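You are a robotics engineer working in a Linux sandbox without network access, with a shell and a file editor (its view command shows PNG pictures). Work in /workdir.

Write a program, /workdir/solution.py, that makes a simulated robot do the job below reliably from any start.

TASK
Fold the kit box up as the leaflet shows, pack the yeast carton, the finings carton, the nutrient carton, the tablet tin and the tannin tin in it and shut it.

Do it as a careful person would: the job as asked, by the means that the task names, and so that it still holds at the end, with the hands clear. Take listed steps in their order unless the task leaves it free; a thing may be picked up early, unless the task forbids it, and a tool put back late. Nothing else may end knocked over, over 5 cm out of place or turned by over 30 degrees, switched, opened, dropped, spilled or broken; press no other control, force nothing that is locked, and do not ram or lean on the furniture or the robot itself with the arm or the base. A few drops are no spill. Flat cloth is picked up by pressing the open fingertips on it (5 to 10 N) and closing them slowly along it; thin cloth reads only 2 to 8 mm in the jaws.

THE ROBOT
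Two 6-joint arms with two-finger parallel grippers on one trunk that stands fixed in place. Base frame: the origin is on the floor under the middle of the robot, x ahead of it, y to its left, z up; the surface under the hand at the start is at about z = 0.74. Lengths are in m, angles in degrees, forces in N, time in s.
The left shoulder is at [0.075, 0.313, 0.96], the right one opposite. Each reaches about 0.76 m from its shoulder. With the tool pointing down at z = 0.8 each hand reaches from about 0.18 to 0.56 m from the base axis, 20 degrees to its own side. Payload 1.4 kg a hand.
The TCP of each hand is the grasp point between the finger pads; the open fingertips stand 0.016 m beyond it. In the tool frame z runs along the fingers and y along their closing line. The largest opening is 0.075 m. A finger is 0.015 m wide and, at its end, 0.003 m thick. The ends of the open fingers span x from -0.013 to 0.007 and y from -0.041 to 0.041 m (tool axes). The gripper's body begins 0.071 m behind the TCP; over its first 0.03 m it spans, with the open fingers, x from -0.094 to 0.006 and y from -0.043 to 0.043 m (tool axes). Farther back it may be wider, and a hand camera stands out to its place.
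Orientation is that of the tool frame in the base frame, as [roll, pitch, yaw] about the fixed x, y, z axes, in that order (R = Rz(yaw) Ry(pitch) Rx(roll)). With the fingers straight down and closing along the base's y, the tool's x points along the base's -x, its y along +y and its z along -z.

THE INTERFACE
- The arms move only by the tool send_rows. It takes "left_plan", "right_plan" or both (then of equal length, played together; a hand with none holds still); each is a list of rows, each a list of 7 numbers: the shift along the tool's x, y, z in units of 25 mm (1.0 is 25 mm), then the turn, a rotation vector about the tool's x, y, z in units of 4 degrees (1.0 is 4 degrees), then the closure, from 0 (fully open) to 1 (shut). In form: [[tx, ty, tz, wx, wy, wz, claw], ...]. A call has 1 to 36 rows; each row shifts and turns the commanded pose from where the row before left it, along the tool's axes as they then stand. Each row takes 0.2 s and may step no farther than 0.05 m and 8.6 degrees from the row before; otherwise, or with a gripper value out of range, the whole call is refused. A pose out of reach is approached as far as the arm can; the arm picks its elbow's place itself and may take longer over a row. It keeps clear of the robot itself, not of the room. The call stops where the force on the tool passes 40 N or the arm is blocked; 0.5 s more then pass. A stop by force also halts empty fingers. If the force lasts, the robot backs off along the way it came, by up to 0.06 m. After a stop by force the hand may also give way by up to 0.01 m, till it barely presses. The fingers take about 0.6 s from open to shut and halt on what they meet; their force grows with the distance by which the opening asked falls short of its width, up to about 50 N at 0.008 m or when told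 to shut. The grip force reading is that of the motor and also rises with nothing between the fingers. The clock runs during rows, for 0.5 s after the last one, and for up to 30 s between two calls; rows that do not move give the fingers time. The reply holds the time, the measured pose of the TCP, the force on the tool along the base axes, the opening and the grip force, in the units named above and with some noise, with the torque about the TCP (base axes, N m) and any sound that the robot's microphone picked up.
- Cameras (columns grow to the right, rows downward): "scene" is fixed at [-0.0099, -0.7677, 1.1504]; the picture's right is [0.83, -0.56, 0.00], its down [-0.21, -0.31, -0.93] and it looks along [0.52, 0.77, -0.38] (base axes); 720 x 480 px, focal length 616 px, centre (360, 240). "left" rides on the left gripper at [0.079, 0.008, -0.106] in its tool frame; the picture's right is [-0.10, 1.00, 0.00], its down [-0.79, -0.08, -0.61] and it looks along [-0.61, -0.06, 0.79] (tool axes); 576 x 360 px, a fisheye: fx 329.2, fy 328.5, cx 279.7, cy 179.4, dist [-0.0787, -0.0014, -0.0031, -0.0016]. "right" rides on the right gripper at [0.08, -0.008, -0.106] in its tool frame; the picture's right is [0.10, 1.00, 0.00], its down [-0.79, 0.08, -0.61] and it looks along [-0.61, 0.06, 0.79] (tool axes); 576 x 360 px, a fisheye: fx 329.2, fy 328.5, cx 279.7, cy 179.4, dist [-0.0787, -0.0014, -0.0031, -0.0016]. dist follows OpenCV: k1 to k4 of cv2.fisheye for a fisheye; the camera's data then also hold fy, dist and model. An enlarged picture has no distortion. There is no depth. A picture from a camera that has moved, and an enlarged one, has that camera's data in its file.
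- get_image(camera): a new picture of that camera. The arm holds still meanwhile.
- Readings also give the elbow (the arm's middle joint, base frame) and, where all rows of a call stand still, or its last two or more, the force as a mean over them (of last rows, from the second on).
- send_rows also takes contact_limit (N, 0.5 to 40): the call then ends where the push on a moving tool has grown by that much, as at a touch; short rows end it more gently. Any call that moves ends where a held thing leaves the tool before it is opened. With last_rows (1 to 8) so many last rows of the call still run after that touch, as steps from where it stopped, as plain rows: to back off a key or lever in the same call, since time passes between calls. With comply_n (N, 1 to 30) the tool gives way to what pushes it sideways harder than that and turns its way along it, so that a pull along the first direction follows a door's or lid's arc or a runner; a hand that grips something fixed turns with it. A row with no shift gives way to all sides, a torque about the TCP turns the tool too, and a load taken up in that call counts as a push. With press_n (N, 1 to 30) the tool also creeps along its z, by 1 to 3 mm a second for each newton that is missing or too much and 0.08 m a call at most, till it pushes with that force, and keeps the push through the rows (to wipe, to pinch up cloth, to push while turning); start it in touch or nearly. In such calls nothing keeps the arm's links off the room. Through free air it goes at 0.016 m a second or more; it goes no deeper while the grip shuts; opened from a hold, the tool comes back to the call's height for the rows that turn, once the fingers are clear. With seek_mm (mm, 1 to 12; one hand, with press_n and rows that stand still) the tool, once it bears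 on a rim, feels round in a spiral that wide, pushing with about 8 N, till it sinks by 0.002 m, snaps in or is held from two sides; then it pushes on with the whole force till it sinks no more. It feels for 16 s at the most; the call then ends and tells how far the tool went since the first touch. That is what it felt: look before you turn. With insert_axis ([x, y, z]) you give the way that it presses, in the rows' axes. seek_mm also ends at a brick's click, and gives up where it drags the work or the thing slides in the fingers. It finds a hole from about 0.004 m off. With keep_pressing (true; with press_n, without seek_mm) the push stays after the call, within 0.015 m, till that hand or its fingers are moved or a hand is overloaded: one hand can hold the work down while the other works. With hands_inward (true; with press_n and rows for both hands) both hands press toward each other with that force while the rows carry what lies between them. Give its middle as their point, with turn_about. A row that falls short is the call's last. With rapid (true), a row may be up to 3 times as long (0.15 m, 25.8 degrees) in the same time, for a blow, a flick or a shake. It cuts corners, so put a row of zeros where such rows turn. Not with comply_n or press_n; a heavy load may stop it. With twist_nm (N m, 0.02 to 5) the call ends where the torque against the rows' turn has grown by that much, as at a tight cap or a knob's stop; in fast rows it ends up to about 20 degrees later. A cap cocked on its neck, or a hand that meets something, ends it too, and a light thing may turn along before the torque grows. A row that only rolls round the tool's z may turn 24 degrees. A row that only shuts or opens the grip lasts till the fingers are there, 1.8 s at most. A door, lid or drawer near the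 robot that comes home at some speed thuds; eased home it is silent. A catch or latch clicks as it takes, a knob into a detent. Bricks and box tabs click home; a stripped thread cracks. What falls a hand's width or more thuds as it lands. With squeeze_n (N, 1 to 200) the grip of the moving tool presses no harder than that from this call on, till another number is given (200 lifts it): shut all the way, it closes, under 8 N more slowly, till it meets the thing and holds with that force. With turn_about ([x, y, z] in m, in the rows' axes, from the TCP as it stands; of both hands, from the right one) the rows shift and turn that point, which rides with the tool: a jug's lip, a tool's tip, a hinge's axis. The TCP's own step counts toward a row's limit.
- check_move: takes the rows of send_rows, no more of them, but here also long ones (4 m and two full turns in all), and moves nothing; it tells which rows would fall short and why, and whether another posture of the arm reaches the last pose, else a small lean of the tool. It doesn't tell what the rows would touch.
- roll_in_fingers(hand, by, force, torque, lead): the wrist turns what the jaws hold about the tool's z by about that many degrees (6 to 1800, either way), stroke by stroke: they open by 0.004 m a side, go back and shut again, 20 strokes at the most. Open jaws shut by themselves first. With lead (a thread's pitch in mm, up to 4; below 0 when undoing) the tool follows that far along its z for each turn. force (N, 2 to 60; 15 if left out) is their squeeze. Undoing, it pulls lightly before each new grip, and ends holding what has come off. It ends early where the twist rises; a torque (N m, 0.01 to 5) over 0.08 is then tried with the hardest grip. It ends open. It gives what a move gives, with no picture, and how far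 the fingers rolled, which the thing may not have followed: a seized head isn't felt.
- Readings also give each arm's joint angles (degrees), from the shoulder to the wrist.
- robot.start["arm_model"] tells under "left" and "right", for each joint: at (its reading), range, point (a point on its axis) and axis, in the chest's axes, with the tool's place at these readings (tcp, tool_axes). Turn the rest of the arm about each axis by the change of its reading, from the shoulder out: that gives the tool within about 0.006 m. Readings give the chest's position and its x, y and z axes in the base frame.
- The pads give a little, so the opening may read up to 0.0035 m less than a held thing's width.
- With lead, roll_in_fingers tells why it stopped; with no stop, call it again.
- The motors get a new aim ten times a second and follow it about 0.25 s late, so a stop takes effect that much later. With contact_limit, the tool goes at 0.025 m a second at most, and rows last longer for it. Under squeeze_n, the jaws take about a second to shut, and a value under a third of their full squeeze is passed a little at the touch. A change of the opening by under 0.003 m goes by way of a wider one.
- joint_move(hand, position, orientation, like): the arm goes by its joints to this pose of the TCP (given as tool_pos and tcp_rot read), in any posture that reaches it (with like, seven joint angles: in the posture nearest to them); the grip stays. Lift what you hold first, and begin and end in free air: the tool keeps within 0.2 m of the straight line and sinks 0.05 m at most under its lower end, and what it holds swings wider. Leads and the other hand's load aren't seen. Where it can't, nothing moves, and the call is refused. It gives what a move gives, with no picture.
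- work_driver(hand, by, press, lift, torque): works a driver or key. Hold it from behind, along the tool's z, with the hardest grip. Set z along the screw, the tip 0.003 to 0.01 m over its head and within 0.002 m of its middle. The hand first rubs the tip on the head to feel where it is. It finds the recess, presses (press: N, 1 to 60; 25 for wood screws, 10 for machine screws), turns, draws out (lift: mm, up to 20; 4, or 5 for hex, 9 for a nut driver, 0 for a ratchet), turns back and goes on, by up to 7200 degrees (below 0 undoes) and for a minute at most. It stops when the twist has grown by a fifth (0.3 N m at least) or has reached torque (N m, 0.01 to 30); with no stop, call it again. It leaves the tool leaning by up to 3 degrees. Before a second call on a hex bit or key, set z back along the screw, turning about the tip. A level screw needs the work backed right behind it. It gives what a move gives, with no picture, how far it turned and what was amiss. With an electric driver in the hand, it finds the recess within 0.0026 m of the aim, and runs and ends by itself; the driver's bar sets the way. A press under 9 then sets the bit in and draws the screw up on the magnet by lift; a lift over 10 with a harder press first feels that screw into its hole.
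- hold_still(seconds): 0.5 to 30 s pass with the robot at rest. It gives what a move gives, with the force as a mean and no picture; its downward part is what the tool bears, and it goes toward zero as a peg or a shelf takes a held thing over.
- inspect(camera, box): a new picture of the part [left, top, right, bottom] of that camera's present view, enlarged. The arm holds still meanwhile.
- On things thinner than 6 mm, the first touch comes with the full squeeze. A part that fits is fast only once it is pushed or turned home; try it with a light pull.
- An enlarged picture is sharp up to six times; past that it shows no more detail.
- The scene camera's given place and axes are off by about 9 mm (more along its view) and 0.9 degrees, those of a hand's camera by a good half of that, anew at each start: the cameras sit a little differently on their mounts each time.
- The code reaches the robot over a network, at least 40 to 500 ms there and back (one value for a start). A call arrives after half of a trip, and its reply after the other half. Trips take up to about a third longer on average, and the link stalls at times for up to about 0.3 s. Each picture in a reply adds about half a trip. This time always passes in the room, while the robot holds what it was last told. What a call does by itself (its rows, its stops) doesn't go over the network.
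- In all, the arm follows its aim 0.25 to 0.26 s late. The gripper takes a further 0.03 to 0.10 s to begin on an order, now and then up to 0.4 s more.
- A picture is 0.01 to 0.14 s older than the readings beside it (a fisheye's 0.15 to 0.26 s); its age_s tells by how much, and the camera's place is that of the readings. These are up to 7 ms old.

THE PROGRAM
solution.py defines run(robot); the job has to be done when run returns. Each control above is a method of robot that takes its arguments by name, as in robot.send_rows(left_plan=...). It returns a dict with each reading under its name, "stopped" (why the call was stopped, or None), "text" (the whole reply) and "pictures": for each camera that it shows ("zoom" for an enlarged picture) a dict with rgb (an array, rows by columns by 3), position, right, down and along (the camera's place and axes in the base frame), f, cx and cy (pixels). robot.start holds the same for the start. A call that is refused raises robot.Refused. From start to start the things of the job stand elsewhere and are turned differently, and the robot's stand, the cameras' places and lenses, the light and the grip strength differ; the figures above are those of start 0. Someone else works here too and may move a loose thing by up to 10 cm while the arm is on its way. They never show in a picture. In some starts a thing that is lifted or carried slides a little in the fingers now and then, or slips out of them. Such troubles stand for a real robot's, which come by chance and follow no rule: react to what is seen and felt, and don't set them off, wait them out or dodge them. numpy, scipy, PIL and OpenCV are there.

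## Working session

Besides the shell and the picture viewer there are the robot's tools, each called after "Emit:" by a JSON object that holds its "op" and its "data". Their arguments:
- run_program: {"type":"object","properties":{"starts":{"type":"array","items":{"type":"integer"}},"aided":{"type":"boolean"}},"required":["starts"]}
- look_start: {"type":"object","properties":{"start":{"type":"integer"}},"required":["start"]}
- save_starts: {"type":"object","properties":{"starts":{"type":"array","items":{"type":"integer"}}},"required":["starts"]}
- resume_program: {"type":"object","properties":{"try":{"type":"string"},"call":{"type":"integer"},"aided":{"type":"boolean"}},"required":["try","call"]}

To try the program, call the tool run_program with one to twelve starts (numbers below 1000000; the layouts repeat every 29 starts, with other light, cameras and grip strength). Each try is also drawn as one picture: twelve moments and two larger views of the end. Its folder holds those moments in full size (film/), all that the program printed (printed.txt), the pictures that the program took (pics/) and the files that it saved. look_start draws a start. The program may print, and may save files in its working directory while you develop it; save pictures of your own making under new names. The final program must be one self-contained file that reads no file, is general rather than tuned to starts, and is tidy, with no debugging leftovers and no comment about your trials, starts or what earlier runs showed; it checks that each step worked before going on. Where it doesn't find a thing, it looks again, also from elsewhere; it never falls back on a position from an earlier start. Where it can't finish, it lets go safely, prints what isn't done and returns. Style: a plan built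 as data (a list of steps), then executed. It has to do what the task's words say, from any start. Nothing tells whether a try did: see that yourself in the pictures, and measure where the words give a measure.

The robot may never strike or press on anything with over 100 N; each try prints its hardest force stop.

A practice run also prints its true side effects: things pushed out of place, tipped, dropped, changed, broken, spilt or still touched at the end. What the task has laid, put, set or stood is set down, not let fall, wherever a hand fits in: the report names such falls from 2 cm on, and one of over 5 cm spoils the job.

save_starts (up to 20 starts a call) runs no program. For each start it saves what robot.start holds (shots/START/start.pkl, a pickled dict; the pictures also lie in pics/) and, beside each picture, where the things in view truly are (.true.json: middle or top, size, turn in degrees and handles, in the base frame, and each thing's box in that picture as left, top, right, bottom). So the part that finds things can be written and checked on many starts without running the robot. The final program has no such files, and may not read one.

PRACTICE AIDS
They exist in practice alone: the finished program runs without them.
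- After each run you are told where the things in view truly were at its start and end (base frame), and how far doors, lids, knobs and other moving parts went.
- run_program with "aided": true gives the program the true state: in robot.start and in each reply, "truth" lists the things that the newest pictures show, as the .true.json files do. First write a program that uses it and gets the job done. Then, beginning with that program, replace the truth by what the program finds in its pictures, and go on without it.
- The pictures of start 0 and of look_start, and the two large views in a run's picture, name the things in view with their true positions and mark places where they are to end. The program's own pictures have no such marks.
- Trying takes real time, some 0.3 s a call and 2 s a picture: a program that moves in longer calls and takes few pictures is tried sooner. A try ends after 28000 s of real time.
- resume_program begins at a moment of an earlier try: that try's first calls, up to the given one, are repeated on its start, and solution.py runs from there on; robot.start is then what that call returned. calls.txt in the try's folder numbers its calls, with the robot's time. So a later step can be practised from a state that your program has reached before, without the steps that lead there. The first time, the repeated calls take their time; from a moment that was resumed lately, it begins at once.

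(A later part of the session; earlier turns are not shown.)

```bash
cd /workdir/dev; cat kin.py model.py arms.py
```

```text
import itertools

import cv2
import numpy as np
from scipy.ndimage import gaussian_filter1d, minimum_filter1d
from scipy.optimize import least_squares
from scipy.spatial.transform import Rotation


# ---------------------------------------------------------------- geometry
def unit(v):
    v = np.asarray(v, float)
    return v / np.linalg.norm(v)


def skew(v):
    return np.array([[0, -v[2], v[1]], [v[2], 0, -v[0]], [-v[1], v[0], 0]])


def rot(vec):
    """Rotation matrix of a rotation vector (radians)."""
    angle = float(np.sqrt(vec[0] ** 2 + vec[1] ** 2 + vec[2] ** 2))
    if angle < 1e-12:
        return np.eye(3)
    k = skew(np.asarray(vec) / angle)
    return np.eye(3) + np.sin(angle) * k + (1 - np.cos(angle)) * (k @ k)


def rotvec(matrix):
    return Rotation.from_matrix(matrix).as_rotvec()


def turn(axis, degrees):
    return rot(unit(axis) * np.radians(degrees))


def pose(rotation=np.eye(3), position=(0, 0, 0)):
    out = np.eye(4)
    out[:3, :3] = rotation
    out[:3, 3] = position
    return out


def inv(frame):
    return pose(frame[:3, :3].T, -frame[:3, :3].T @ frame[:3, 3])


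def apply(frame, points):
    return np.asarray(points, float) @ frame[:3, :3].T + frame[:3, 3]


def about(point, axis, degrees):
    """Motion that turns about a line."""
    rotation = turn(axis, degrees)
    return pose(rotation, np.asarray(point, float) - rotation @ np.asarray(point, float))


def blend(a, b, share):
    step = rotvec(a[:3, :3].T @ b[:3, :3])
    return pose(a[:3, :3] @ rot(step * share), a[:3, 3] + (b[:3, 3] - a[:3, 3]) * share)


def gap(a, b):
    """Distance (m) and angle (degrees) between two poses."""
    return np.linalg.norm(a[:3, 3] - b[:3, 3]), np.degrees(np.linalg.norm(rotvec(a[:3, :3].T @ b[:3, :3])))


class Chain:
    """Kinematics of one arm, in the base frame; joint angles in radians."""

    def __init__(self, model, chest):
        used = [i for i, axis in enumerate(model['axis']) if np.any(axis)]
        self.used = used
        self.zero = np.radians(model['at'])[used]
        self.low, self.high = np.radians(model['range'])[used].T
        self.points = apply(chest, np.array(model['point'])[used])
        self.axes = np.array([unit(model['axis'][i]) for i in used]) @ chest[:3, :3].T
        axes = Rotation.from_matrix(np.array(model['tool_axes']).T).as_matrix()
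        self.tool = chest @ pose(axes, model['tcp'])

    def frames(self, q):
        """The tool's pose, and each joint's point and axis."""
        rotation, shift = np.eye(3), np.zeros(3)
        points, axes = np.empty((6, 3)), np.empty((6, 3))
        for i in range(6):
            points[i] = rotation @ self.points[i] + shift
            axes[i] = rotation @ self.axes[i]
            rotation = rot(axes[i] * (q[i] - self.zero[i])) @ rotation
            shift = points[i] - rotation @ self.points[i]
        return pose(rotation, shift) @ self.tool, points, axes

    def forward(self, q):
        return self.frames(q)[0]

    def jacobian(self, q):
        tool, points, axes = self.frames(q)
        return tool, np.vstack([np.cross(axes, tool[:3, 3] - points).T, axes.T])

    def solve(self, target, seed, margin=0.0, rounds=30):
        """Joint angles nearest to the target, and how far they miss it (m)."""
        q = np.array(seed, float)
        weight = np.array([1, 1, 1, 0.15, 0.15, 0.15])
        for _ in range(rounds):
            tool, jac = self.jacobian(q)
            miss = weight * np.r_[target[:3, 3] - tool[:3, 3], rotvec(target[:3, :3] @ tool[:3, :3].T)]
            if np.linalg.norm(miss) < 2e-5:
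                break
            jac = jac * weight[:, None]
            step = np.linalg.solve(jac.T @ jac + 1e-5 * np.eye(6), jac.T @ miss)
            q = np.clip(q + step * min(1.0, 0.4 / np.abs(step).max()), self.low + margin, self.high - margin)
        return q, np.linalg.norm(miss)


# ---------------------------------------------------------------- the box blank
# Box frame: origin under the middle of the floor panel, x across to a side wall,
# y from the front wall to the lid, z up.  Lengths in m, fold angles in degrees.
CARD = 0.003
UP = np.array([0.0, 0.0, 1.0])
SIDE_X, END_Y, EAR_Y, WALL = 0.1015, 0.0815, 0.0785, 0.049
TOP_Y, INNER_Y, INNER_END = -0.1305, -0.137, -0.1848
LID_Y, FLAP_Y, FLAP_END, WING_X = 0.1305, 0.2835, 0.3235, 0.097
SIDE_END, WING_END = 0.150, 0.137


def mirrored(half):
    return half + [(-x, y) for x, y in half[::-1]]


def make_panels():
    """name: (parent, a point of the crease, direction away from the crease, outline)."""
    panels = {
        'floor': (None, None, None, mirrored([(SIDE_X, END_Y), (SIDE_X, -END_Y)])),
        'front': ('floor', (0, -END_Y), (0, -1), mirrored([(0.103, -END_Y), (0.103, TOP_Y)])),
        'top': ('front', (0, TOP_Y), (0, -1), mirrored([(0.099, TOP_Y), (0.099, INNER_Y)])),
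        'inner': ('top', (0, INNER_Y), (0, -1), mirrored([
            (0.099, INNER_Y), (0.096, INNER_END), (0.073, INNER_END), (0.071, -0.1875),
            (0.040, -0.1875), (0.038, INNER_END)])),
        'back': ('floor', (0, END_Y), (0, 1), mirrored([(SIDE_X, LID_Y), (SIDE_X, END_Y)])),
        'lid': ('back', (0, LID_Y), (0, 1), mirrored([(WING_X, FLAP_Y), (WING_X, LID_Y)])),
        'flap': ('lid', (0, FLAP_Y), (0, 1), mirrored([(0.0795, FLAP_END), (0.0905, FLAP_Y)])),
    }
    for s, tag in ((1, '+'), (-1, '-')):
        def own(points):
            return [(s * x, y) for x, y in points][::s]
        panels['side' + tag] = ('floor', (s * SIDE_X, 0), (s, 0), own([
            (SIDE_X, EAR_Y), (SIDE_END, EAR_Y), (SIDE_END, -EAR_Y), (SIDE_X, -EAR_Y)]))
        panels['front ear' + tag] = ('side' + tag, (s * 0.126, -EAR_Y), (0, -1), own([
            (0.1045, -EAR_Y), (0.148, -EAR_Y), (0.148, -0.119), (0.138, -0.1385), (0.1045, -0.1385)]))
        panels['back ear' + tag] = ('side' + tag, (s * 0.126, EAR_Y), (0, 1), own([
            (0.1045, 0.134), (0.138, 0.134), (0.148, 0.115), (0.148, EAR_Y), (0.1045, EAR_Y)]))
        panels['wing' + tag] = ('lid', (s * WING_X, 0.2), (s, 0), own([
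            (WING_X, 0.2765), (WING_END, 0.2612), (WING_END, 0.183), (0.1275, 0.165),
            (0.1165, 0.1485), (0.104, 0.1375), (WING_X, 0.1365)]))
    return panels


PANELS = make_panels()
HINGES = [name for name in PANELS if name != 'floor']


def crease(name):
    """A point and the axis of a panel's crease, on the flat blank."""
    _, point, outward, _ = PANELS[name]
    return np.array([*point, CARD / 2]), np.cross([*outward, 0.0], UP)


def panel_frames(angles):
    """Where each panel of the flat blank has gone, in the box frame."""
    frames = {'floor': np.eye(4)}
    for name in HINGES:
        frames[name] = frames[PANELS[name][0]] @ about(*crease(name), angles[name])
    return frames


class Box:
    """What is known of the box: its place on the table and its fold angles."""

    def __init__(self, x, y, yaw, table):
        self.place = np.array([x, y, yaw], float)
        self.table = table
        self.angles = dict.fromkeys(HINGES, 0.0)

    def frame(self, place=None):
        x, y, yaw = self.place if place is None else place
        return pose(rot([0, 0, yaw]), [x, y, self.table])

    def panel(self, name, **angles):
        return self.frame() @ panel_frames({**self.angles, **angles})[name]


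# ---------------------------------------------------------------- arms
TIP = 0.016            # the fingertips' ends lie this far beyond the TCP
FULL_OPENING = 0.075
LINK_MASS = (0.0, 1.2, 0.9, 0.45, 0.4, 0.8)


def read_pose(reply, side):
    rotation = Rotation.from_euler('xyz', reply[side + '_tcp_rot'], degrees=True).as_matrix()
    return pose(rotation, reply[side + '_tool_pos'])


def read_camera(picture):
    axes = np.array([picture['right'], picture['down'], picture['along']], float).T
    return pose(Rotation.from_matrix(axes).as_matrix(), picture['position'])


def hand(tip, along, camera_side):
    """Tool pose with the fingertips' middle at tip, fingers pointing along, camera toward camera_side."""
    z = unit(along)
    x = unit(np.asarray(camera_side, float) - z * np.dot(camera_side, z))
    return pose(np.array([x, np.cross(z, x), z]).T, np.asarray(tip, float) - TIP * z)


class Way:
    """One row's goal: true tool pose, opening, and the force (base axes) to bear with at a point of the tool."""

    def __init__(self, tool, opening, force=(0, 0, 0), at=(0, 0, TIP)):
        self.tool, self.opening, self.force, self.at = tool, opening, np.array(force, float), np.array(at, float)


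class Arm:
    """One arm with its errors: motor readings, joint friction and the camera's seat."""

    def __init__(self, side, start):
        self.side = side
        self.chain = Chain(start['arm_model'][side], pose(np.array(start['chest axes']).T, start['chest position']))
        self.read = self.chain.zero.copy()
        self.aim = self.read.copy()
        self.lean = np.zeros(6)          # the way each joint last moved
        self.friction = np.radians([[0.4, 1.25, 0.75, 1.1, 1.0, 0.75], [0.45, 1.3, 1.4, 1.0, 0.85, 0.85]])
        self.softness = 1 / np.array([80.0, 80.0, 80.0, 10.0, 10.0, 10.0])
        self.bearing = np.zeros(6)       # how far the aim lies beyond the goal, to bear on something
        self.errors = np.zeros(24)       # joint offsets, sag, play, camera shift, camera turn
        self.seat = inv(read_pose(start, side)) @ read_camera(start['pictures'][side])
        self.mask = None
        self.take(start)
        self.goal = self.read.copy()
        self.asked = self.opening

    def take(self, reply):
        if self.side + '_tool_pos' not in reply:
            return
        seed = np.radians(reply[self.side + '_joint angles'])[self.chain.used]
        self.read = self.chain.solve(read_pose(reply, self.side), seed, -0.1)[0]
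        self.opening = reply[self.side + '_opening']
        self.force = np.array(reply.get(self.side + '_mean force', reply[self.side + '_ft_force']))

    def gravity(self, q):
        tool, points, axes = self.chain.frames(q)
        centres = [points[1], (points[1] + points[2]) / 2, (points[2] + points[3]) / 2, points[4], points[5],
                   apply(tool, [-0.04, 0, -0.09])]
        levers = np.array(centres)[None] - points[:, None]
        moments = np.cross(levers, [0, 0, -9.81]) * (np.triu(np.ones((6, 6))) * LINK_MASS)[..., None]
        return np.einsum('jk,jk->j', axes, moments.sum(1))

    def state(self):
        return self.read.copy(), self.gravity(self.read) - (0, 6.5, 4.8, 0, 0, 0), self.lean.copy()

    @staticmethod
    def correction(state, errors):
        _, load, lean = state
        return errors[:6] + errors[6:12] * load + errors[12:18] * lean

    def mount(self, errors=None):
        errors = self.errors if errors is None else errors
        return pose(self.seat[:3, :3] @ rot(errors[21:24]), self.seat[:3, 3] + errors[18:21])

    def joints(self, state=None, errors=None):
        state = self.state() if state is None else state
        return state[0] + self.correction(state, self.errors if errors is None else errors)

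    def tool(self, state=None, errors=None):
        return self.chain.forward(self.joints(state, errors))

    def camera(self, state=None, errors=None):
        return self.tool(state, errors) @ self.mount(errors)

    def goal_joints(self):
        return self.joints((self.goal, *self.state()[1:]))

    def solve(self, tool, seed=None, margin=0.03):
        """True joint angles for a true tool pose, and how far they miss it."""
        offset = self.errors[:6]
        chain = self.chain
        low, high = chain.low, chain.high
        chain.low, chain.high = low + offset, high + offset
        out = chain.solve(tool, self.joints() if seed is None else seed, margin)
        chain.low, chain.high = low, high
        return out

    def drag(self):
        return np.where(self.lean > 0, self.friction[0], self.friction[1]) * self.lean

    def aims(self, ways):
        """Motor aims that take the true tool along the ways, friction and contact force allowed for."""
        q, out = self.goal_joints(), []
        for way in ways:
            q, _ = self.solve(way.tool, q)
            load = self.gravity(q) - (0, 6.5, 4.8, 0, 0, 0)
            step = q - self.correction((q, load, self.lean), self.errors) - self.goal
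            self.lean = np.clip(self.lean + step / np.radians(0.12), -1, 1)
            self.goal = q - self.correction((q, load, self.lean), self.errors)
            tool, jac = self.chain.jacobian(q)
            torque = jac.T @ np.r_[way.force, np.cross(tool[:3, :3] @ way.at, way.force)]
            self.bearing = self.softness * torque
            out.append((self.goal + self.drag() + self.bearing, way.opening))
        return out

    def row(self, aim, opening):
        step = inv(self.chain.forward(self.aim)) @ self.chain.forward(aim)
        self.aim, self.asked = aim, opening
        closure = float(np.clip(1 - opening / FULL_OPENING, 0, 1))
        return [*map(float, step[:3, 3] / 0.025), *map(float, np.degrees(rotvec(step[:3, :3])) / 4), closure]

    def learn_friction(self, moved):
        """After a move in free air: how far each joint that moved stayed behind its aim."""
        for j in np.flatnonzero((np.abs(moved) > np.radians(0.3)) & (moved * self.lean > 0) & (np.abs(self.lean) > 0.99)):
            lag = np.clip((self.aim[j] - self.read[j]) * self.lean[j], 0, np.radians(2.6))
            self.friction[int(self.lean[j] < 0), j] += 0.7 * (lag - self.friction[int(self.lean[j] < 0), j])


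def between(a, b, step=0.02, angle=5.0):
    """Ways from a (left out) to b."""
    distance, turned = gap(a.tool, b.tool)
    count = max(1, int(np.ceil(max(distance / step, turned / angle, abs(a.opening - b.opening) / 0.02))))
    shift = pose(position=(0, 0, TIP))
    return [Way(blend(a.tool @ shift, b.tool @ shift, s) @ inv(shift), a.opening + (b.opening - a.opening) * s,
                a.force + (b.force - a.force) * s, a.at + (b.at - a.at) * s)
            for s in np.arange(1, count + 1) / count]


class Mover:
    """Sends rows to the robot and keeps the arms' state."""

    def __init__(self, robot):
        self.robot = robot
        self.arms = {side: Arm(side, robot.start) for side in ('left', 'right')}

    def send(self, aims, **options):
        """aims: {arm: [(motor aim, opening)]}.  Returns why the robot stopped, or None."""
        count = max(len(v) for v in aims.values())
        aims = {arm: v + v[-1:] * (count - len(v)) for arm, v in aims.items()}
        steps, last = [], {arm: (arm.aim, arm.asked) for arm in aims}
        for k in range(count):
            parts = 1
            for arm in aims:
                distance, turned = gap(arm.chain.forward(last[arm][0]), arm.chain.forward(aims[arm][k][0]))
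                parts = max(parts, int(np.ceil(max(distance / 0.044, turned / 7.8))))
            for share in np.arange(1, parts + 1) / parts:
                steps.append({arm: (last[arm][0] + (aims[arm][k][0] - last[arm][0]) * share, aims[arm][k][1])
                              for arm in aims})
            last = {arm: aims[arm][k] for arm in aims}
        for first in range(0, len(steps), 36):
            plans = {arm.side + '_plan': [arm.row(*step[arm]) for step in steps[first:first + 36]] for arm in aims}
            reply = self.robot.send_rows(**plans, **options)
            for arm in self.arms.values():
                arm.take(reply)
            trouble = reply['stopped'] or ('out of reach' if 'out of reach' in reply['text'] else None)
            if trouble:
                for arm in aims:
                    self.reseat(arm, reply)
                return trouble
        return None

    def reseat(self, arm, reply):
        """After a move was cut short, make the arm's present pose its aim again."""
        side = arm.side
        arm.aim, arm.goal, arm.lean, arm.bearing = arm.read.copy(), arm.read.copy(), np.zeros(6), np.zeros(6)
        if 'commanded pose is now the measured one' in (reply['stopped'] or ''):
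            return
        try:
            arm.take(self.robot.joint_move(hand=side, position=reply[side + '_tool_pos'],
                                           orientation=reply[side + '_tcp_rot'], like=reply[side + '_joint angles']))
        except self.robot.Refused as refusal:
            print('refused', refusal)

    def follow(self, arm, ways, rest=1, free=False, **options):
        before, aims = arm.read.copy(), arm.aims(ways)
        stopped = self.send({arm: aims + aims[-1:] * rest}, **options)
        if free and not stopped:
            arm.learn_friction(arm.read - before)
        return stopped

    def here(self, arm):
        return Way(arm.chain.forward(arm.goal_joints()), arm.asked)

    def line(self, arm, way, step=0.02, angle=5.0, **options):
        return self.follow(arm, between(self.here(arm), way, step, angle), **options)

    def swing(self, arm, q, opening):
        """Free move by the joints to true joint angles q."""
        start = arm.goal_joints()
        distance, turned = gap(arm.chain.forward(start), arm.chain.forward(q))
        count = int(max(np.abs(q - start).max() / np.radians(6), distance / 0.03, turned / 7)) + 1
        shares = np.r_[np.arange(1, count) / count, 1 - 0.35 / count, 1.0]
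        return self.follow(arm, [Way(arm.chain.forward(start + (q - start) * s), opening) for s in shares], free=True)

    def trim(self, arm, within=0.001, rounds=2):
        """Nudge the joints that rest off their goal, till the fingertips are where they were sent."""
        for _ in range(rounds):
            miss, before = arm.goal - arm.read, arm.read.copy()
            _, jac = arm.chain.jacobian(arm.read)
            if np.linalg.norm(jac[:3] @ miss) < within and np.abs(miss).max() < np.radians(0.7):
                return
            off = np.abs(miss) * np.maximum(np.linalg.norm(jac[:3], axis=0), 0.08) > within / 2
            onward = off & (miss * arm.lean > 0) & (np.abs(arm.lean) > 0.99)
            arm.lean = np.where(off, np.sign(miss), arm.lean)
            aim = np.where(onward, arm.aim + miss, np.where(off, arm.goal + 0.9 * arm.drag(), arm.aim))
            self.send({arm: [(aim, arm.asked)] * 2})
            arm.learn_friction((arm.read - before) * off * 3)
```

```bash
cd /workdir/dev; cat vision.py survey.py
```

```text
# ---------------------------------------------------------------- pictures
def project(picture, points):
    """Pixels of points given in the camera's frame."""
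    x, y, z = points[..., 0], points[..., 1], points[..., 2]
    if picture.get('dist') is not None:
        radius = np.hypot(x, y) + 1e-12
        angle = np.arctan2(radius, z)
        k, square = picture['dist'], angle * angle
        scale = angle * (1 + square * (k[0] + square * (k[1] + square * (k[2] + square * k[3])))) / radius
        scale = np.where(angle > 1.2, 1e4, scale)
    else:
        scale = 1 / np.maximum(z, 1e-5)
    return np.stack([picture['cx'] + picture['f'] * x * scale,
                     picture['cy'] + picture.get('fy', picture['f']) * y * scale], -1)


def rays(picture, pixels):
    """Unit rays, in the camera's frame, through pixels."""
    pixels = np.asarray(pixels, float)
    x = (pixels[..., 0] - picture['cx']) / picture['f']
    y = (pixels[..., 1] - picture['cy']) / picture.get('fy', picture['f'])
    radius = np.hypot(x, y) + 1e-12
    if picture.get('dist') is not None:
        grid, k = np.linspace(0, 1.35, 400), picture['dist']
        angle = np.interp(radius, grid * np.polyval([k[3], k[2], k[1], k[0], 1], grid ** 2), grid)
    else:
        angle = np.arctan(radius)
    return np.stack([x / radius * np.sin(angle), y / radius * np.sin(angle), np.cos(angle)], -1)


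def sample(image, pixels):
    flat = np.clip(pixels.reshape(-1, pixels.shape[-2], 2) - 0.5, -1e4, 1e4).astype(np.float32)
    out = cv2.remap(image, flat[..., 0], flat[..., 1], cv2.INTER_LINEAR)
    return out.reshape(pixels.shape[:-1] + image.shape[2:])


def channels(picture):
    """Per pixel: log brightness, redness (card is redder than the table), and whether it may be card or table."""
    logs = np.log(cv2.GaussianBlur(picture['rgb'].astype(np.float32), (0, 0), 0.6) + 2)
    light, warmth = logs.mean(2), logs[..., 0] - logs[..., 2]
    redness = logs[..., 0] + 0.45 * logs[..., 2] - 1.45 * logs[..., 1]
    bright = light > np.percentile(light, 60)
    other = (light < np.percentile(light, 80) - 0.5) & (warmth < np.median(warmth[bright]) - 0.2)
    other |= light < np.percentile(light, 80) - 1.7
    other = cv2.morphologyEx(other.astype(np.uint8), cv2.MORPH_OPEN, np.ones((7, 7), np.uint8))
    other = cv2.dilate(other, np.ones((7, 7), np.uint8))
    return np.dstack([light, redness, 1 - other.astype(np.float32)])


def make_edges():
    """Short pieces of the cut edges and creases: panel, middle, direction, outward normal, length, is a crease."""
    pieces = []
    for name, (parent, _, _, outline) in PANELS.items():
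        for a, b in zip(np.array(outline), np.array(outline[1:] + outline[:1])):
            length = np.linalg.norm(b - a)
            if length < 0.018:
                continue
            along = (b - a) / length
            outward = np.array([-along[1], along[0]])
            count = max(1, round(length / 0.026))
            for k in range(count):
                middle = a + along * length * (k + 0.5) / count
                beyond = [other for other in PANELS if other != name and cv2.pointPolygonTest(
                    np.float32(PANELS[other][3]), tuple(middle + 0.0007 * outward), False) > 0]
                if not beyond or beyond[0] == parent:
                    pieces.append((name, [*middle, CARD / 2], [*along, 0], [*outward, 0], length / count, bool(beyond)))
    return [np.array(column) for column in zip(*pieces)]


EDGE_PANEL, EDGE_MIDDLE, EDGE_ALONG, EDGE_OUT, EDGE_LENGTH, EDGE_CREASE = make_edges()
STEP = 0.0005


def flat_profiles(picture, image, camera, reach):
    """How much each edge piece of the flat blank shows at offsets up to reach; camera in the box frame."""
    slit = ~EDGE_CREASE & (np.abs(np.abs(EDGE_MIDDLE[:, 0]) - 0.103) < 0.0025) & (np.abs(EDGE_MIDDLE[:, 1]) < 0.135)
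    use = np.flatnonzero(~slit & ~np.isin(EDGE_PANEL, ('top', 'inner')) | ~EDGE_CREASE & (EDGE_PANEL == 'inner'))
    middle, along, outward, folds = EDGE_MIDDLE[use].copy(), EDGE_ALONG[use], EDGE_OUT[use], EDGE_CREASE[use]
    toward = camera[:3, 3] - middle
    facing = ~folds & ((toward * outward).sum(1) / toward[:, 2] * CARD > 0.0008)
    middle[~facing, 2] = CARD
    offsets = np.arange(-reach - 0.004, reach + 0.0041, STEP)
    points = (middle[:, None, None] + offsets[None, None, :, None] * outward[:, None, None]
              + (np.linspace(-0.45, 0.45, 16)[None, :] * EDGE_LENGTH[use, None])[..., None, None] * along[:, None, None])
    values = sample(image, project(picture, apply(inv(camera), points)))
    light, redness = values[..., 0].mean(1), values[..., 1].mean(1)
    clear = minimum_filter1d(values[..., 2].min(1), 15, axis=1) > 0.99
    rim = -gaussian_filter1d(redness, 2.0, order=1) * 250
    fold = gaussian_filter1d(320 * light - 400 * redness, 2.5, order=2)
    cut = gaussian_filter1d(light, 2.0, order=2) * 67
    answer = np.where(folds[:, None], fold, np.where(facing[:, None], cut, rim)) * clear
    return middle, along, outward, offsets, answer


def peaks(offsets, answer, reach, least=0.3):
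    """The best offset of each profile and its weight (0 where there is none)."""
    best = np.argmax(answer * (1 - 0.5 * (offsets / (reach + 0.001)) ** 2) * (np.abs(offsets) <= reach), 1)
    best = np.clip(best, 1, len(offsets) - 2)
    before, top, after = (answer[np.arange(len(best)), best + k] for k in (-1, 0, 1))
    good = (top > least) & (top >= before) & (top >= after) & (before != 0) & (after != 0)
    bend = np.minimum(before - 2 * top + after, -1e-9)
    return offsets[best] + STEP * np.clip(0.5 * (before - after) / bend, -1, 1), np.minimum(top, 1.0) * good


def edge_misses(seen, camera):
    """Distance (m) of each ray from the edge that it was matched with."""
    middle, along, ray, _ = seen
    across = np.cross(along, ray @ camera[:3, :3].T)
    return ((middle - camera[:3, 3]) * across).sum(1) / np.linalg.norm(across, axis=1)


def nudged(frame, change):
    return pose(rot(change[3:]) @ frame[:3, :3], frame[:3, 3] + change[:3])


def match_flat(picture, camera, reach):
    """Fit the camera (box frame) to the flat blank.  Returns it and the edge pieces that agree."""
    image = channels(picture)
    middle, _, outward, offsets, answer = flat_profiles(picture, image, camera, reach + 0.012)
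    shown = np.flatnonzero(answer.any(1))
    if len(shown) < 12:
        return camera, None
    answer = gaussian_filter1d(np.clip(answer, 0, 1), 3)
    centre = middle[shown].mean(0)
    lever = middle - centre
    grid = np.arange(-reach, reach + 1e-6, 0.002)
    shifts = np.stack(np.meshgrid(grid, grid), -1).reshape(-1, 2)
    best = (-1.0, None, None)
    for yaw, scale in itertools.product(np.linspace(-3, 3, 9) * reach, np.array([-1.2, 0, 1.2]) * reach):
        moved = (yaw * np.cross(lever, outward)[:, 2] + scale * (lever * outward).sum(1))[shown, None]
        index = np.clip(np.round((moved + outward[shown, :2] @ shifts.T - offsets[0]) / STEP), 0, len(offsets) - 1)
        score = answer[shown[:, None], index.astype(int)].sum(0)
        if score.max() > best[0]:
            best = (score.max(), shifts[score.argmax()], yaw)
    camera = inv(pose(position=[*best[1], 0]) @ about(centre, UP, np.degrees(best[2]))) @ camera
    for span in (0.010, 0.007, 0.005, 0.003, 0.003):
        middle, along, outward, offsets, answer = flat_profiles(picture, image, camera, span)
        offset, weight = peaks(offsets, answer, span)
        ray = apply(inv(camera), middle + offset[:, None] * outward)
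        seen = [part[weight > 0] for part in (middle, along, ray, weight)]
        if len(seen[0]) < 12:
            return camera, None
        fit = least_squares(lambda x: np.r_[seen[3] * edge_misses(seen, nudged(camera, x)) * 1000, x[:3] / 0.03, x[3:] / 0.1],
                            np.zeros(6), loss='cauchy', f_scale=span * 200, x_scale=[1, 1, 1, 4, 4, 4])
        camera = nudged(camera, fit.x)
    agree = np.abs(edge_misses(seen, camera)) < 0.0015
    return camera, [part[agree] for part in seen]


def table_grid(step):
    return np.stack(np.meshgrid(np.arange(0.0, 0.9, step), np.arange(-0.8, 0.7, step), indexing='ij'), -1)


def blank_candidates(views, table, count=4):
    """Likely places (x, y, yaw) of the flat blank; views are (picture, camera pose)."""
    step = 0.006
    grid = table_grid(step)
    points = np.dstack([grid, np.full(grid.shape[:2], table + CARD)])
    total = np.zeros(grid.shape[:2], np.float32)
    for picture, camera in views:
        values = sample(cv2.GaussianBlur(channels(picture), (0, 0), 1.2), project(picture, apply(inv(camera), points)))
        clear = (values[..., 2] > 0.99).astype(np.float32)
        if clear.sum() < 500:
            continue
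        redness = values[..., 1] - np.median(values[..., 1][clear > 0])
        clear *= np.abs(redness) < 0.09
        around = cv2.GaussianBlur(redness * clear, (0, 0), 9) / (cv2.GaussianBlur(clear, (0, 0), 9) + 1e-6)
        total += np.clip(redness - around, -0.02, 0.02) * clear
    found = []
    for yaw in np.radians(np.arange(0, 360, 4)):
        shape = np.zeros((141, 141), np.uint8)
        for _, _, _, outline in PANELS.values():
            corners = np.array(outline) @ rot([0, 0, yaw])[:2, :2].T / step + 70
            cv2.fillPoly(shape, [np.int32(np.round(corners[:, ::-1] * 8))], 1, shift=3)
        shape = shape.astype(np.float32)
        score = cv2.filter2D(total, -1, cv2.GaussianBlur(shape, (0, 0), 1) - cv2.GaussianBlur(shape, (0, 0), 7),
                             borderType=cv2.BORDER_CONSTANT)
        at = np.unravel_index(score.argmax(), score.shape)
        found.append((score.max(), np.array([*grid[at], yaw])))
    chosen = []
    for _, place in sorted(found, key=lambda f: -f[0]):
        if all(np.cos(place[2] - other[2]) < 0.96 or np.linalg.norm(place[:2] - other[:2]) > 0.05 for other in chosen):
            chosen.append(place)
    return chosen[:count]


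def fingertip_rays(picture, mount, opening):
    """Rays to the two fingertips' corners in an enlarged hand picture, or None if they do not stand out."""
    grey = cv2.GaussianBlur(picture['rgb'].astype(np.float32).mean(2), (0, 0), 0.8)
    found = []
    for expected in project(picture, apply(inv(mount), fingertip_corners(opening))):
        span = int(picture['f'] * 0.13)
        left, top = max(0, int(expected[0]) - span), max(0, int(expected[1]) - span)
        window = grey[top:top + 2 * span, left:left + 2 * span]
        dark, light = np.percentile(window, 4), np.median(window[:span // 2])
        if light < 1.6 * dark + 8:
            return None
        _, labels, stats, _ = cv2.connectedComponentsWithStats(cv2.morphologyEx(
            (window < 0.55 * dark + 0.45 * light).astype(np.uint8), cv2.MORPH_OPEN, np.ones((3, 3), np.uint8)))
        rows, columns = np.nonzero(labels == 1 + np.argmax(stats[1:, 4]))
        end = rows <= rows.min() + picture['f'] * 0.011
        if rows.min() < 2 or np.ptp(columns[end]) > picture['f'] * 0.04:
            return None
        found.append([left + columns[end].mean() + 0.5, top + rows.min()])
    return rays(picture, found)


def fingertip_corners(opening):
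    return np.array([[0.006, s * (opening / 2 + 0.002), 0.0155] for s in (-1, 1)])


# ---------------------------------------------------------------- room to move, and calibration
# Points that bound the hand (tool frame); the fingers' y grows with half the opening.
FINGER_POINTS = np.array([[0.007, 0.003, 0.016], [-0.007, 0.003, 0.016], [0.007, 0.012, -0.015], [-0.028, 0.012, -0.015],
                          [0.007, 0.023, -0.055], [-0.05, 0.02, -0.04], [-0.094, 0.02, -0.05], [-0.094, 0.02, -0.062]])
BODY_POINTS = np.array([[0.006, 0.043, -0.071], [0.006, -0.043, -0.071], [-0.094, 0.043, -0.071], [-0.094, -0.043, -0.071],
                        [-0.094, 0, -0.11], [0.098, 0.02, -0.106], [0.098, -0.02, -0.106], [0.08, 0, -0.087],
                        [0.08, 0, -0.125], [0.04, 0, -0.108], [-0.01, 0, -0.18], [-0.078, 0, -0.18],
                        [-0.044, 0.034, -0.18], [-0.044, -0.034, -0.18]])
STAND = np.array([[-0.3, -0.455, 0.825], [0.155, 0.455, 0.882]])      # the robot's own shoulder board
ERROR_SPREAD = np.r_[[0.04] * 6, np.radians([1e-3, 0.1, 0.08, 0.3, 0.3, 0.01]), np.radians([0.15] + [0.08] * 5),
                     [0.005] * 3, [0.006] * 3]
ERROR_PRIOR = np.r_[[0.0] * 6, np.radians([0, 0.05, 0.03, 0.3, 0.2, 0]), np.radians([-0.2] + [-0.08] * 5), [0.0] * 6]


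def hand_points(tool, opening):
    fingers = FINGER_POINTS + [0, opening / 2, 0]
    return apply(tool, np.vstack([fingers, fingers * [1, -1, 1], BODY_POINTS]))


def stand_clearance(arm, points):
    """Distance of the hand from the robot's shoulder board and from its own arm's foot."""
    board = np.linalg.norm(np.maximum(0, np.maximum(STAND[0] - points, points - STAND[1])), axis=1)
    foot = np.linalg.norm(points[:, :2] - arm.chain.points[0, :2], axis=1) - 0.06
    return min(board.min(), np.where(points[:, 2] > STAND[1, 2], foot, 1.0).min())


def beyond_box(box, points):
    """How far points reach past the flat blank's far side, toward the leaflet that leans back there."""
    local = apply(inv(box.frame()), points)
    far = np.sign(np.cos(box.place[2]))
    return (far * local[:, 0] - SIDE_END - 0.35 * local[:, 2]).max()


class Survey:
    """Finds the arms' errors and the blank's place together, from many pictures of the flat blank."""

    def __init__(self, mover, box):
        self.mover, self.box = mover, box
        self.views, self.tips = [], {}
        self.table = box.table

    def poses(self, arm, count):
        """Reachable, safe and widely different joint poses from which the hand's camera sees the blank."""
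        random = np.random.default_rng(0)
        base, found = arm.chain.points[0], []
        for _ in range(900):
            target = apply(self.box.frame(), [random.uniform(-0.08, 0.08), random.uniform(-0.14, 0.24), 0])
            outward = unit(np.r_[target[:2] - base[:2], 0])
            farness = np.clip((np.linalg.norm(target[:2] - base[:2]) - 0.35) * 2.2, 0, 0.8)
            along = unit(np.r_[random.uniform(-0.5, 0.5, 2), -1] + farness * outward)
            side = turn(UP, random.uniform(-105, 105)) @ -outward
            tool = hand(target - along * random.uniform(0.09, 0.19), along, side)
            points = hand_points(tool, FULL_OPENING)
            if points[:, 2].min() < self.table + 0.075 or beyond_box(self.box, points) > 0 \
                    or stand_clearance(arm, points) < 0.05:
                continue
            q, miss = arm.solve(tool, seed_for(arm, tool), 0.12)
            if miss < 1e-3:
                found.append(q)
            if len(found) >= 70:
                break
        chosen = [arm.joints()]
        while found and len(chosen) <= count:
            apart = [min(np.linalg.norm((q - c) * [1.5, 1, 1, 1, 1.5, 0.6]) for c in chosen) for q in found]
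            chosen.append(found.pop(int(np.argmax(apart))))
        order = [chosen.pop(0)]
        while chosen:
            order.append(chosen.pop(int(np.argmin([np.abs(q - order[-1]).max() for q in chosen]))))
        return order[1:]

    def look(self, arm):
        picture = self.mover.robot.get_image(camera=arm.side)['pictures'][arm.side]
        known = sum(view[0] is arm for view in self.views)
        _, seen = match_flat(picture, inv(self.box.frame()) @ arm.camera(), 0.036 if known < 3 else 0.014)
        if seen is not None and seen[3].sum() > 16:
            self.views.append((arm, arm.state(), seen))
        if len(self.tips.get(arm, [])) < 2:
            zoom = self.mover.robot.inspect(camera=arm.side, box=[140, 40, 420, 260])['pictures']['zoom']
            tips = fingertip_rays(zoom, arm.mount(), arm.opening)
            if tips is not None:
                self.tips.setdefault(arm, []).append((tips, arm.opening))
        self.adjust(arm)

    def adjust(self, *arms):
        """Least squares over these arms' errors, and over the blank's place if the right arm is among them."""
        free_box = any(arm.side == 'right' for arm in arms)
        views = [view for view in self.views if view[0] in arms]
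        spread = np.r_[np.tile(ERROR_SPREAD, len(arms)), [0.05, 0.05, 0.2, 0.002] if free_box else []]
        prior = np.r_[np.tile(ERROR_PRIOR, len(arms)), [*self.box.place, self.table] if free_box else []]
        now = np.r_[np.concatenate([arm.errors for arm in arms]), [*self.box.place, self.box.table] if free_box else []]

        def misses(x):
            errors = {arm: x[24 * k:24 * k + 24] for k, arm in enumerate(arms)}
            to_box = inv(pose(rot([0, 0, x[-2]]), [x[-4], x[-3], x[-1]]) if free_box else self.box.frame())
            parts = [seen[3] * edge_misses(seen, to_box @ arm.camera(state, errors[arm])) * 1000
                     for arm, state, seen in views]
            parts = [part / (1 + (part / 2.0) ** 2) ** 0.25 * 0.5 for part in parts]
            for arm in arms:
                for tips, opening in self.tips.get(arm, []):
                    corners = apply(inv(arm.mount(errors[arm])), fingertip_corners(opening))
                    parts.append(np.cross(tips, corners).ravel() / 0.0004)
            return np.concatenate(parts + [(x - prior) / spread])

        x = least_squares(misses, now, x_scale=spread, max_nfev=8).x
        for k, arm in enumerate(arms):
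            arm.errors = x[24 * k:24 * k + 24]
        if free_box:
            self.box.place, self.box.table = x[-4:-1], x[-1]

    def scatter(self, arm):
        """Root mean square miss (m) of each of the arm's views."""
        return [np.sqrt(np.mean(edge_misses(seen, inv(self.box.frame()) @ arm.camera(state)) ** 2))
                for owner, state, seen in self.views if owner is arm]


def seed_for(arm, tool):
    """Joint angles near the plain elbow-up posture for a tool pose."""
    chain = arm.chain
    offset = tool[:3, 3] - chain.points[0]
    q = np.array([np.arctan2(offset[1], offset[0]) * chain.axes[0, 2], 0.7, 1.4, 0.8, np.pi / 2, 0.0])
    reached = chain.frames(q)
    q[5] = np.clip(rotvec(tool[:3, :3] @ reached[0][:3, :3].T) @ reached[2][5], -2, 2)
    return q
```

```bash
cd /workdir/dev; for f in dbg.py pinch0.py exp4.py exp9.py exp10.py build.sh ck.sh mont.py; do echo "#### $f"; cat $f; done; ls ../start0/pics ../shots/5 ../shots/5/pics
```

```text
#### dbg.py


import pickle, time, base64, zlib
np.set_printoptions(precision=1,suppress=True,linewidth=200)
SHORT={'left side':'side-','right side':'side+','left front ear':'front ear-','right front ear':'front ear+','left back ear':'back ear-','right back ear':'back ear+','front wall':'front','wall top':'top','inner wall':'inner','back wall':'back','lid':'lid','lid flap':'flap','left lid wing':'wing-','right lid wing':'wing+'}
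class Log:
    def __init__(self, robot):
        self.r=robot; self.start=robot.start; self.Refused=robot.Refused; self.items=[]; self.note={}; self.extra={}; self.mover=None; self.box=None
        self.items.append(('start',{},self.strip(robot.start),{})); self.truth=robot.start.get('truth',[]); self.n=0; self.last=robot.start
    def strip(self,r):
        o={k:v for k,v in r.items() if k!='pictures'}
        o['pictures']={c:{k:v for k,v in p.items() if k!='rgb'} for c,p in r.get('pictures',{}).items()}
        return o
    def __getattr__(self,n):
        f=getattr(self.r,n)
        def g(**kw):
            r=f(**kw); self.n+=1
            note=dict(self.note)
            if self.mover: note['arms']={s:dict(aim=a.aim.copy(),goal=a.goal.copy(),lean=a.lean.copy(),errors=a.errors.copy(),state=a.state(),camera=a.camera(),tool=a.tool(),opening=a.opening) for s,a in self.mover.arms.items()}
            if self.box: note['box']=(self.box.place.copy(),self.box.table,dict(self.box.angles))
            self.items.append((n,kw,self.strip(r),note))
            if 'truth' in r: self.truth=r['truth']
            if n=='send_rows': self.last=r
            if r.get('stopped'): print('  STOP call',self.n,r['stopped'],'|',r['text'].split('\n')[0][:200])
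            return r
        return g
    def true(self):
        o={}
        for t in self.truth:
            if t['name']=='kit box': o['box']=(*[round(c*1000) for c in t['centre']],t['yaw'],t['tilt'])
            elif t['name'][8:] in SHORT and abs(t['now'])>0.25: o[SHORT[t['name'][8:]]]=round(t['now'],1)
        return o
    def save(self):
        pickle.dump(self.items,open('log.pkl','wb'))
    def checkpoint(self,name,**extra):
        d=dict(arms={s:{k:v for k,v in a.__dict__.items() if k!='chain'} for s,a in self.mover.arms.items()},box=dict(self.box.__dict__),n=self.n,extra={**getattr(self,'extra',{}),**extra},start={k:v for k,v in self.items[0][2].items()})
        pickle.dump(d,open(f'ck_{name}.pkl','wb')); print('CHECKPOINT',name,'call',self.n)
    def restore(self):
        d=pickle.loads(zlib.decompress(base64.b64decode(STATE))); self.items[0]=('start',{},d['start'],{})
        self.start=d['start']; mv=Mover(self); self.mover=mv; self.n=d['n']
        for s,a in mv.arms.items(): a.__dict__.update(d['arms'][s])
        self.box=Box(0,0,0,0); self.box.__dict__.update(d['box']); self.extra=d['extra']
        return mv,self.box
    def zoom(self,centre,half=0.09):
        p=self.items[0][2]['pictures']['scene']; c=apply(inv(read_camera(p)),centre); u,v=project(p,c); h=p['f']*half/c[2]
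        return self.inspect(camera='scene',box=[int(max(0,u-1.5*h)),int(max(0,v-h)),int(min(720,u+1.5*h)),int(min(480,v+h))])
    def usetruth(self):
        for t in self.truth:
            if t['name'][8:] in SHORT: self.box.angles[SHORT[t['name'][8:]]]=t['now']
    def rep(self,tag,side='right'):
        a=self.mover.arms[side]; t=apply(inv(self.box.frame())@a.tool(),[0,0,TIP]); g=apply(inv(self.box.frame())@self.mover.here(a).tool,[0,0,TIP])
        print(self.n,tag,'tip',t*1000,'miss',(t-g)*1000,'F',a.force@self.box.frame()[:3,:3],'o',round(a.opening*1000,1),self.last.get(side+'_finger_force'),str(self.true()).replace("'",''),[l for l in self.last.get('text','').split('\n') if 'sound' in l or 'hear' in l or 'click' in l] or '')
    def ang(self,name):
        return [t['now'] for t in self.truth if SHORT.get(t['name'][8:])==name][0]
    def truebox(self):
        t=[t for t in self.truth if t['name']=='kit box'][0]; return np.array([*t['centre'][:2],np.radians(t['yaw'])])
    def sync(self):
        """box pose and angles from the truth, in the calibrated frame"""
        t=self.truebox(); T=pose(rot([0,0,t[2]]),[t[0],t[1],self.box.table])
        if 'gauge' not in self.extra: self.extra['gauge']=self.box.frame()@inv(T)
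        T=self.extra['gauge']@T; self.box.place=np.array([T[0,3],T[1,3],np.arctan2(T[1,0],T[0,0])]); self.usetruth()
        return self.box.frame()
#### pinch0.py
class Pinch:
    def __init__(s,B,hinge,out,cam,L,d):
        s.B,s.h,s.out,s.cam,s.L,s.d=B,np.array([*hinge,0.]),np.array([*out,0.]),np.array([*cam,0.]),L,d
    def way(s,tilt,opening,F=0,share=1,lift=0,ask=None):
        t=np.radians(tilt); y=np.cos(t)*s.out+np.sin(t)*UP; z=np.sin(t)*s.out-np.cos(t)*UP
        T=hand(s.h-s.d*s.out+(CARD+lift)*UP+(opening/2+.003)*y,z,s.cam); k=np.sign(T[:3,1]@y)
        return Way(s.B@T,opening if ask is None else ask,[0,0,-F],[0,-k*(opening/2+.002)*(2*share-1),TIP])
    def span(s,tilt,fold):
        t,f=np.radians([tilt,fold]); return s.d*np.cos(t)+s.L*np.cos(f-t)+.0015*abs(np.sin(f-t))-.0015*np.sin(t)-.003
    def depth(s,tilt,fold):
        t,f=np.radians([tilt,fold]); return s.L*np.sin(f-t)-s.d*np.sin(t)
    def fold(s,tilt,depth):
        return tilt+np.degrees(np.arcsin(np.clip((depth+s.d*np.sin(np.radians(tilt)))/s.L,-1,1)))
    def measure(s,arm,tilt=0):
        t=apply(inv(s.B)@arm.tool(),[0,0,TIP]); s.d=arm.opening/2+.003-(t-s.h)@s.out
def grip(B,hinge,out,cam,angle,r,opening,F=0,up=0):
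    """hand along a panel folded by angle, tips r from the crease"""
    t=np.radians(angle); d=np.cos(t)*np.array([*out,0])+np.sin(t)*UP
    return Way(B@hand(np.array([*hinge,CARD/2+up])+r*d,-d,[*cam,0]),opening,[0,0,-F])
#### exp4.py
def run(robot):
    robot=Log(robot); mv=Mover(robot); robot.mover=mv
    b=[t for t in robot.truth if t['name']=='kit box'][0]
    box=Box(*b['centre'][:2],np.radians(b['yaw']),0.74); robot.box=box
    sv=Survey(mv,box); arm=mv.arms['right']; left=mv.arms['left']
    q=left.joints(); q[0]=np.radians(-40); mv.swing(left,q,FULL_OPENING)
    for q in sv.poses(arm,14):
        mv.swing(arm,q,FULL_OPENING); sv.look(arm)
    print('err',np.degrees(arm.errors[:18]),arm.errors[18:21]*1000,np.degrees(arm.errors[21:]),'scatter',np.array(sv.scatter(arm))*1000)
    print('box',box.place[:2]*1000,np.degrees(box.place[2]),box.table,b['centre'],b['yaw'], 'fric',np.degrees(arm.friction))
    B=box.frame()
    P=lambda x,y,z,F=0:Way(hand(apply(B,[x,y,z]),[0,0,-1],[-1,0,0]),0.0,[0,0,-F])
    mv.swing(arm,arm.solve(P(0,0,.06).tool,seed_for(arm,P(0,0,.06).tool))[0],0.0); robot.rep('hover')
    robot.get_image(camera='scene')
    robot.checkpoint('cal')
    mv.line(arm,P(0,0,.015),0.01); robot.rep('15'); mv.trim(arm); robot.rep('trim')
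    for z in (.010,.006,.004,.002,0):
        mv.line(arm,P(0,0,z),rest=3); robot.rep(z)
    for F in (3,6,12):
        mv.line(arm,P(0,0,.003,F),rest=3); robot.rep(F); print(np.degrees(arm.aim-arm.read),robot.last['right_torque'])
    robot.zoom(apply(B,[0,0,.02]),.04)
    mv.line(arm,P(0,0,.02),.005); robot.rep('up'); mv.trim(arm); robot.rep('trim')
    for p in ((.02,0,.02),(.02,.02,.02),(.015,.02,.02),(.015,.017,.02),(0,0,.04)):
        mv.line(arm,P(*p),.005); robot.rep(p); mv.trim(arm); robot.rep('trim')
    mv.reseat(arm,robot.last); print(robot.items[-1][2]['text'][:300]); robot.rep('reseat')
    mv.line(arm,P(0,0,.06),.005); robot.rep('after'); print(np.degrees(arm.aim-arm.read))
    robot.save()
#### exp9.py
def side(robot,mv,arm,s,t1=38,t2=30,goal=108):
    name='side+' if s>0 else 'side-'
    def st(): return (round(robot.ang(name),1),robot.last['right_finger_force'],round(arm.opening*1000,1),round(arm.force[2]))
    B=robot.sync(); C=apply(B,[s*.11,0,.03]); F=14; O=.064
    p=Pinch(B,(s*SIDE_X,0),(s,0),(0,1),.0485,.007)
    w=p.way(-3,O,lift=.07); q,e=arm.solve(w.tool,seed_for(arm,w.tool))
    mv.swing(arm,q,w.opening)
    for k in range(4):
        B=robot.sync(); p=Pinch(B,(s*SIDE_X,0),(s,0),(0,1),.0485,.007)
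        mv.line(arm,p.way(-3,O,lift=.015),.012,free=True)
        mv.line(arm,p.way(-3,O,lift=.007),.004,free=True); mv.trim(arm)
        mv.follow(arm,[p.way(-3,O,lift=.003),p.way(-3,O,lift=.001),p.way(-3,O,3,.5),p.way(-3,O,3,.5),p.way(-3,O,F/2,.4),p.way(-3,O,F,.4)]); robot.rep('press')
        p.measure(arm); o=p.span(-3,0)-.002; ask=.030
        mv.follow(arm,[p.way(-3,o,F,.4,ask=ask)],rest=5,squeeze_n=14); robot.rep('close'); out=[round(p.d*1000),round(o*1000)]
        for t in np.r_[0,4,8,12,16,20,np.arange(26,t1,6),t1]:
            o=arm.opening; mv.follow(arm,[p.way(t,o,F+6,min(.9,.5+(t+3)/12),ask=ask)]); out.append((int(t),*st()))
            if arm.opening<ask+.003 or robot.last['right_finger_force']<1.5: break
        print(out)
        if robot.ang(name)>38: break
        mv.follow(arm,[p.way(t,O,5)],rest=2); robot.rep('fail')
    robot.zoom(C,.06)
    mv.follow(arm,[p.way(t,.06,8) for t in (t1,t1,*np.linspace(t1,0,7))],squeeze_n=8); robot.rep('untilt'); robot.zoom(C,.06)
    for goal in (85,110,130):
        p.B=robot.sync(); p.measure(arm); f=robot.ang(name)+2; dp=p.depth(0,f); o=p.span(0,f); print('d',p.d,'rest',f-2)
        p.d=.010
        out=[]
        for t in np.linspace(0,t2,4):
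            o=p.span(t,min(goal,p.fold(t,dp)+6)); mv.line(arm,p.way(t,max(.003,o),14),.01); out.append((int(t),*st()))
        ask=max(.003,p.span(t2,goal)); mv.line(arm,p.way(t2,ask,14),.004,rest=3); out.append(st()); print(out); robot.zoom(C,.06)
        mv.follow(arm,[p.way(t,.06,6) for t in (t2,t2,t2,*np.linspace(t2,0,7))],squeeze_n=14); robot.rep('untilt')
    mv.line(arm,p.way(0,.055,0,lift=.08)); robot.rep('up');  robot.zoom(C,.06)
def run(robot):
    robot=Log(robot); mv,box=robot.restore(); arm=mv.arms['right']
    side(robot,mv,arm,1,38,36)
    side(robot,mv,arm,-1,50,45)
    robot.hold_still(seconds=10); robot.rep('10s')
    robot.checkpoint('side')
    robot.hold_still(seconds=30); robot.rep('40s'); robot.save()
#### exp10.py
def run(robot):
    robot=Log(robot); mv,box=robot.restore(); arm=mv.arms['right']; s=-1; name='side-'
    def st(): return (round(robot.ang(name),1),robot.last['right_finger_force'],round(arm.opening*1000,1),round(arm.force[2]))
    for goal,hold in ((90,1),(90,30),(120,1),(120,30),(145,1),(145,30)):
        B=robot.sync(); C=apply(B,[s*.11,0,.03]); G=lambda a,r,o,F=0,up=0:grip(B,(s*SIDE_X,0),(s,0),(0,1),a,r,o,F,up)
        p=Pinch(B,(s*SIDE_X,0),(s,0),(0,1),.0485,.004)
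        mv.line(arm,p.way(0,.05,lift=.06),.015,free=True); mv.line(arm,p.way(0,.05,lift=.008),.012,free=True)
        mv.follow(arm,[p.way(0,.05,lift=.003),p.way(0,.05,3),p.way(0,.05,6)])
        for k in range(3):
            if not mv.follow(arm,[p.way(0,o,6,ask=0) for o in np.linspace(arm.opening,.003,5)],rest=4,squeeze_n=30): break
        out=[st()]
        if goal>90: mv.follow(arm,[G(a,.004+(a-90)*.00015,0,2) for a in np.linspace(90,goal,12)])
        out.append(st()); robot.hold_still(seconds=hold); out.append(st())
        if hold==1 and goal>90: robot.zoom(C,.06)
        r=.004+(goal-90)*.00015
        mv.follow(arm,[G(a,r,0,2) for a in np.linspace(goal,90,8)]) if goal>90 else 0
        mv.follow(arm,[p.way(0,o,4) for o in (.02,.04,.05)],rest=2); out.append(st())
        mv.line(arm,p.way(0,.05,lift=.06),.015,free=True); robot.hold_still(seconds=10); out.append(st())
        print(goal,hold,out,robot.true()['box'])
    robot.checkpoint('side2')
    robot.save()
#### build.sh
#!/bin/bash
# usage: build.sh [extra files]  -> ../solution.py and lib.py
cd /workdir/dev
cat kin.py model.py vision.py arms.py $(ls track.py goods.py survey.py steps.py 2>/dev/null) > lib.py
[ $# -gt 0 ] && cat lib.py "$@" > ../solution.py && python3 -m py_compile ../solution.py
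exit 0
#### ck.sh
#!/bin/bash
# ck.sh runs/xxx name : embed that checkpoint as state.py
python3 -c "
import zlib,base64,pickle
b=open('/workdir/$1/ck_$2.pkl','rb').read(); print('resume at call',pickle.loads(b)['n'])
open('/workdir/dev/state.py','w').write('STATE=%r\n'%base64.b64encode(zlib.compress(b)))"
#### mont.py
import sys,cv2,numpy as np
def mont(files,cols,out,w=None,gamma=1.0,label=True):
    ims=[]
    for f in files:
        im=cv2.imread(f) if isinstance(f,str) else f
        if w: im=cv2.resize(im,(w,int(im.shape[0]*w/im.shape[1])),interpolation=cv2.INTER_AREA if w<im.shape[1] else cv2.INTER_CUBIC)
        if gamma!=1: im=(255*(im/255.)**gamma).astype(np.uint8)
        if label and isinstance(f,str): cv2.putText(im,f.split('/')[-1][:-4],(4,14),0,0.45,(0,255,255),1)
        ims.append(im)
    H=max(i.shape[0] for i in ims); W=max(i.shape[1] for i in ims); rows=(len(ims)+cols-1)//cols
    o=np.zeros((H*rows,W*cols,3),np.uint8)
    for k,im in enumerate(ims): o[(k//cols)*H:(k//cols)*H+im.shape[0],(k%cols)*W:(k%cols)*W+im.shape[1]]=im
    cv2.imwrite(out,o)
if __name__=='__main__':
    mont(sys.argv[3:],int(sys.argv[1]),'/workdir/pics/m.png',int(sys.argv[2]) or None,0.8)
../shots/5:
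pics
start.pkl

../shots/5/pics:
000_left.json
000_left.png
000_left.true.json
000_right.json
000_right.png
000_right.true.json
000_scene.json
000_scene.png
000_scene.true.json

../start0/pics:
000_left.json
000_left.png
000_right.json
000_right.png
000_scene.json
000_scene.png
```

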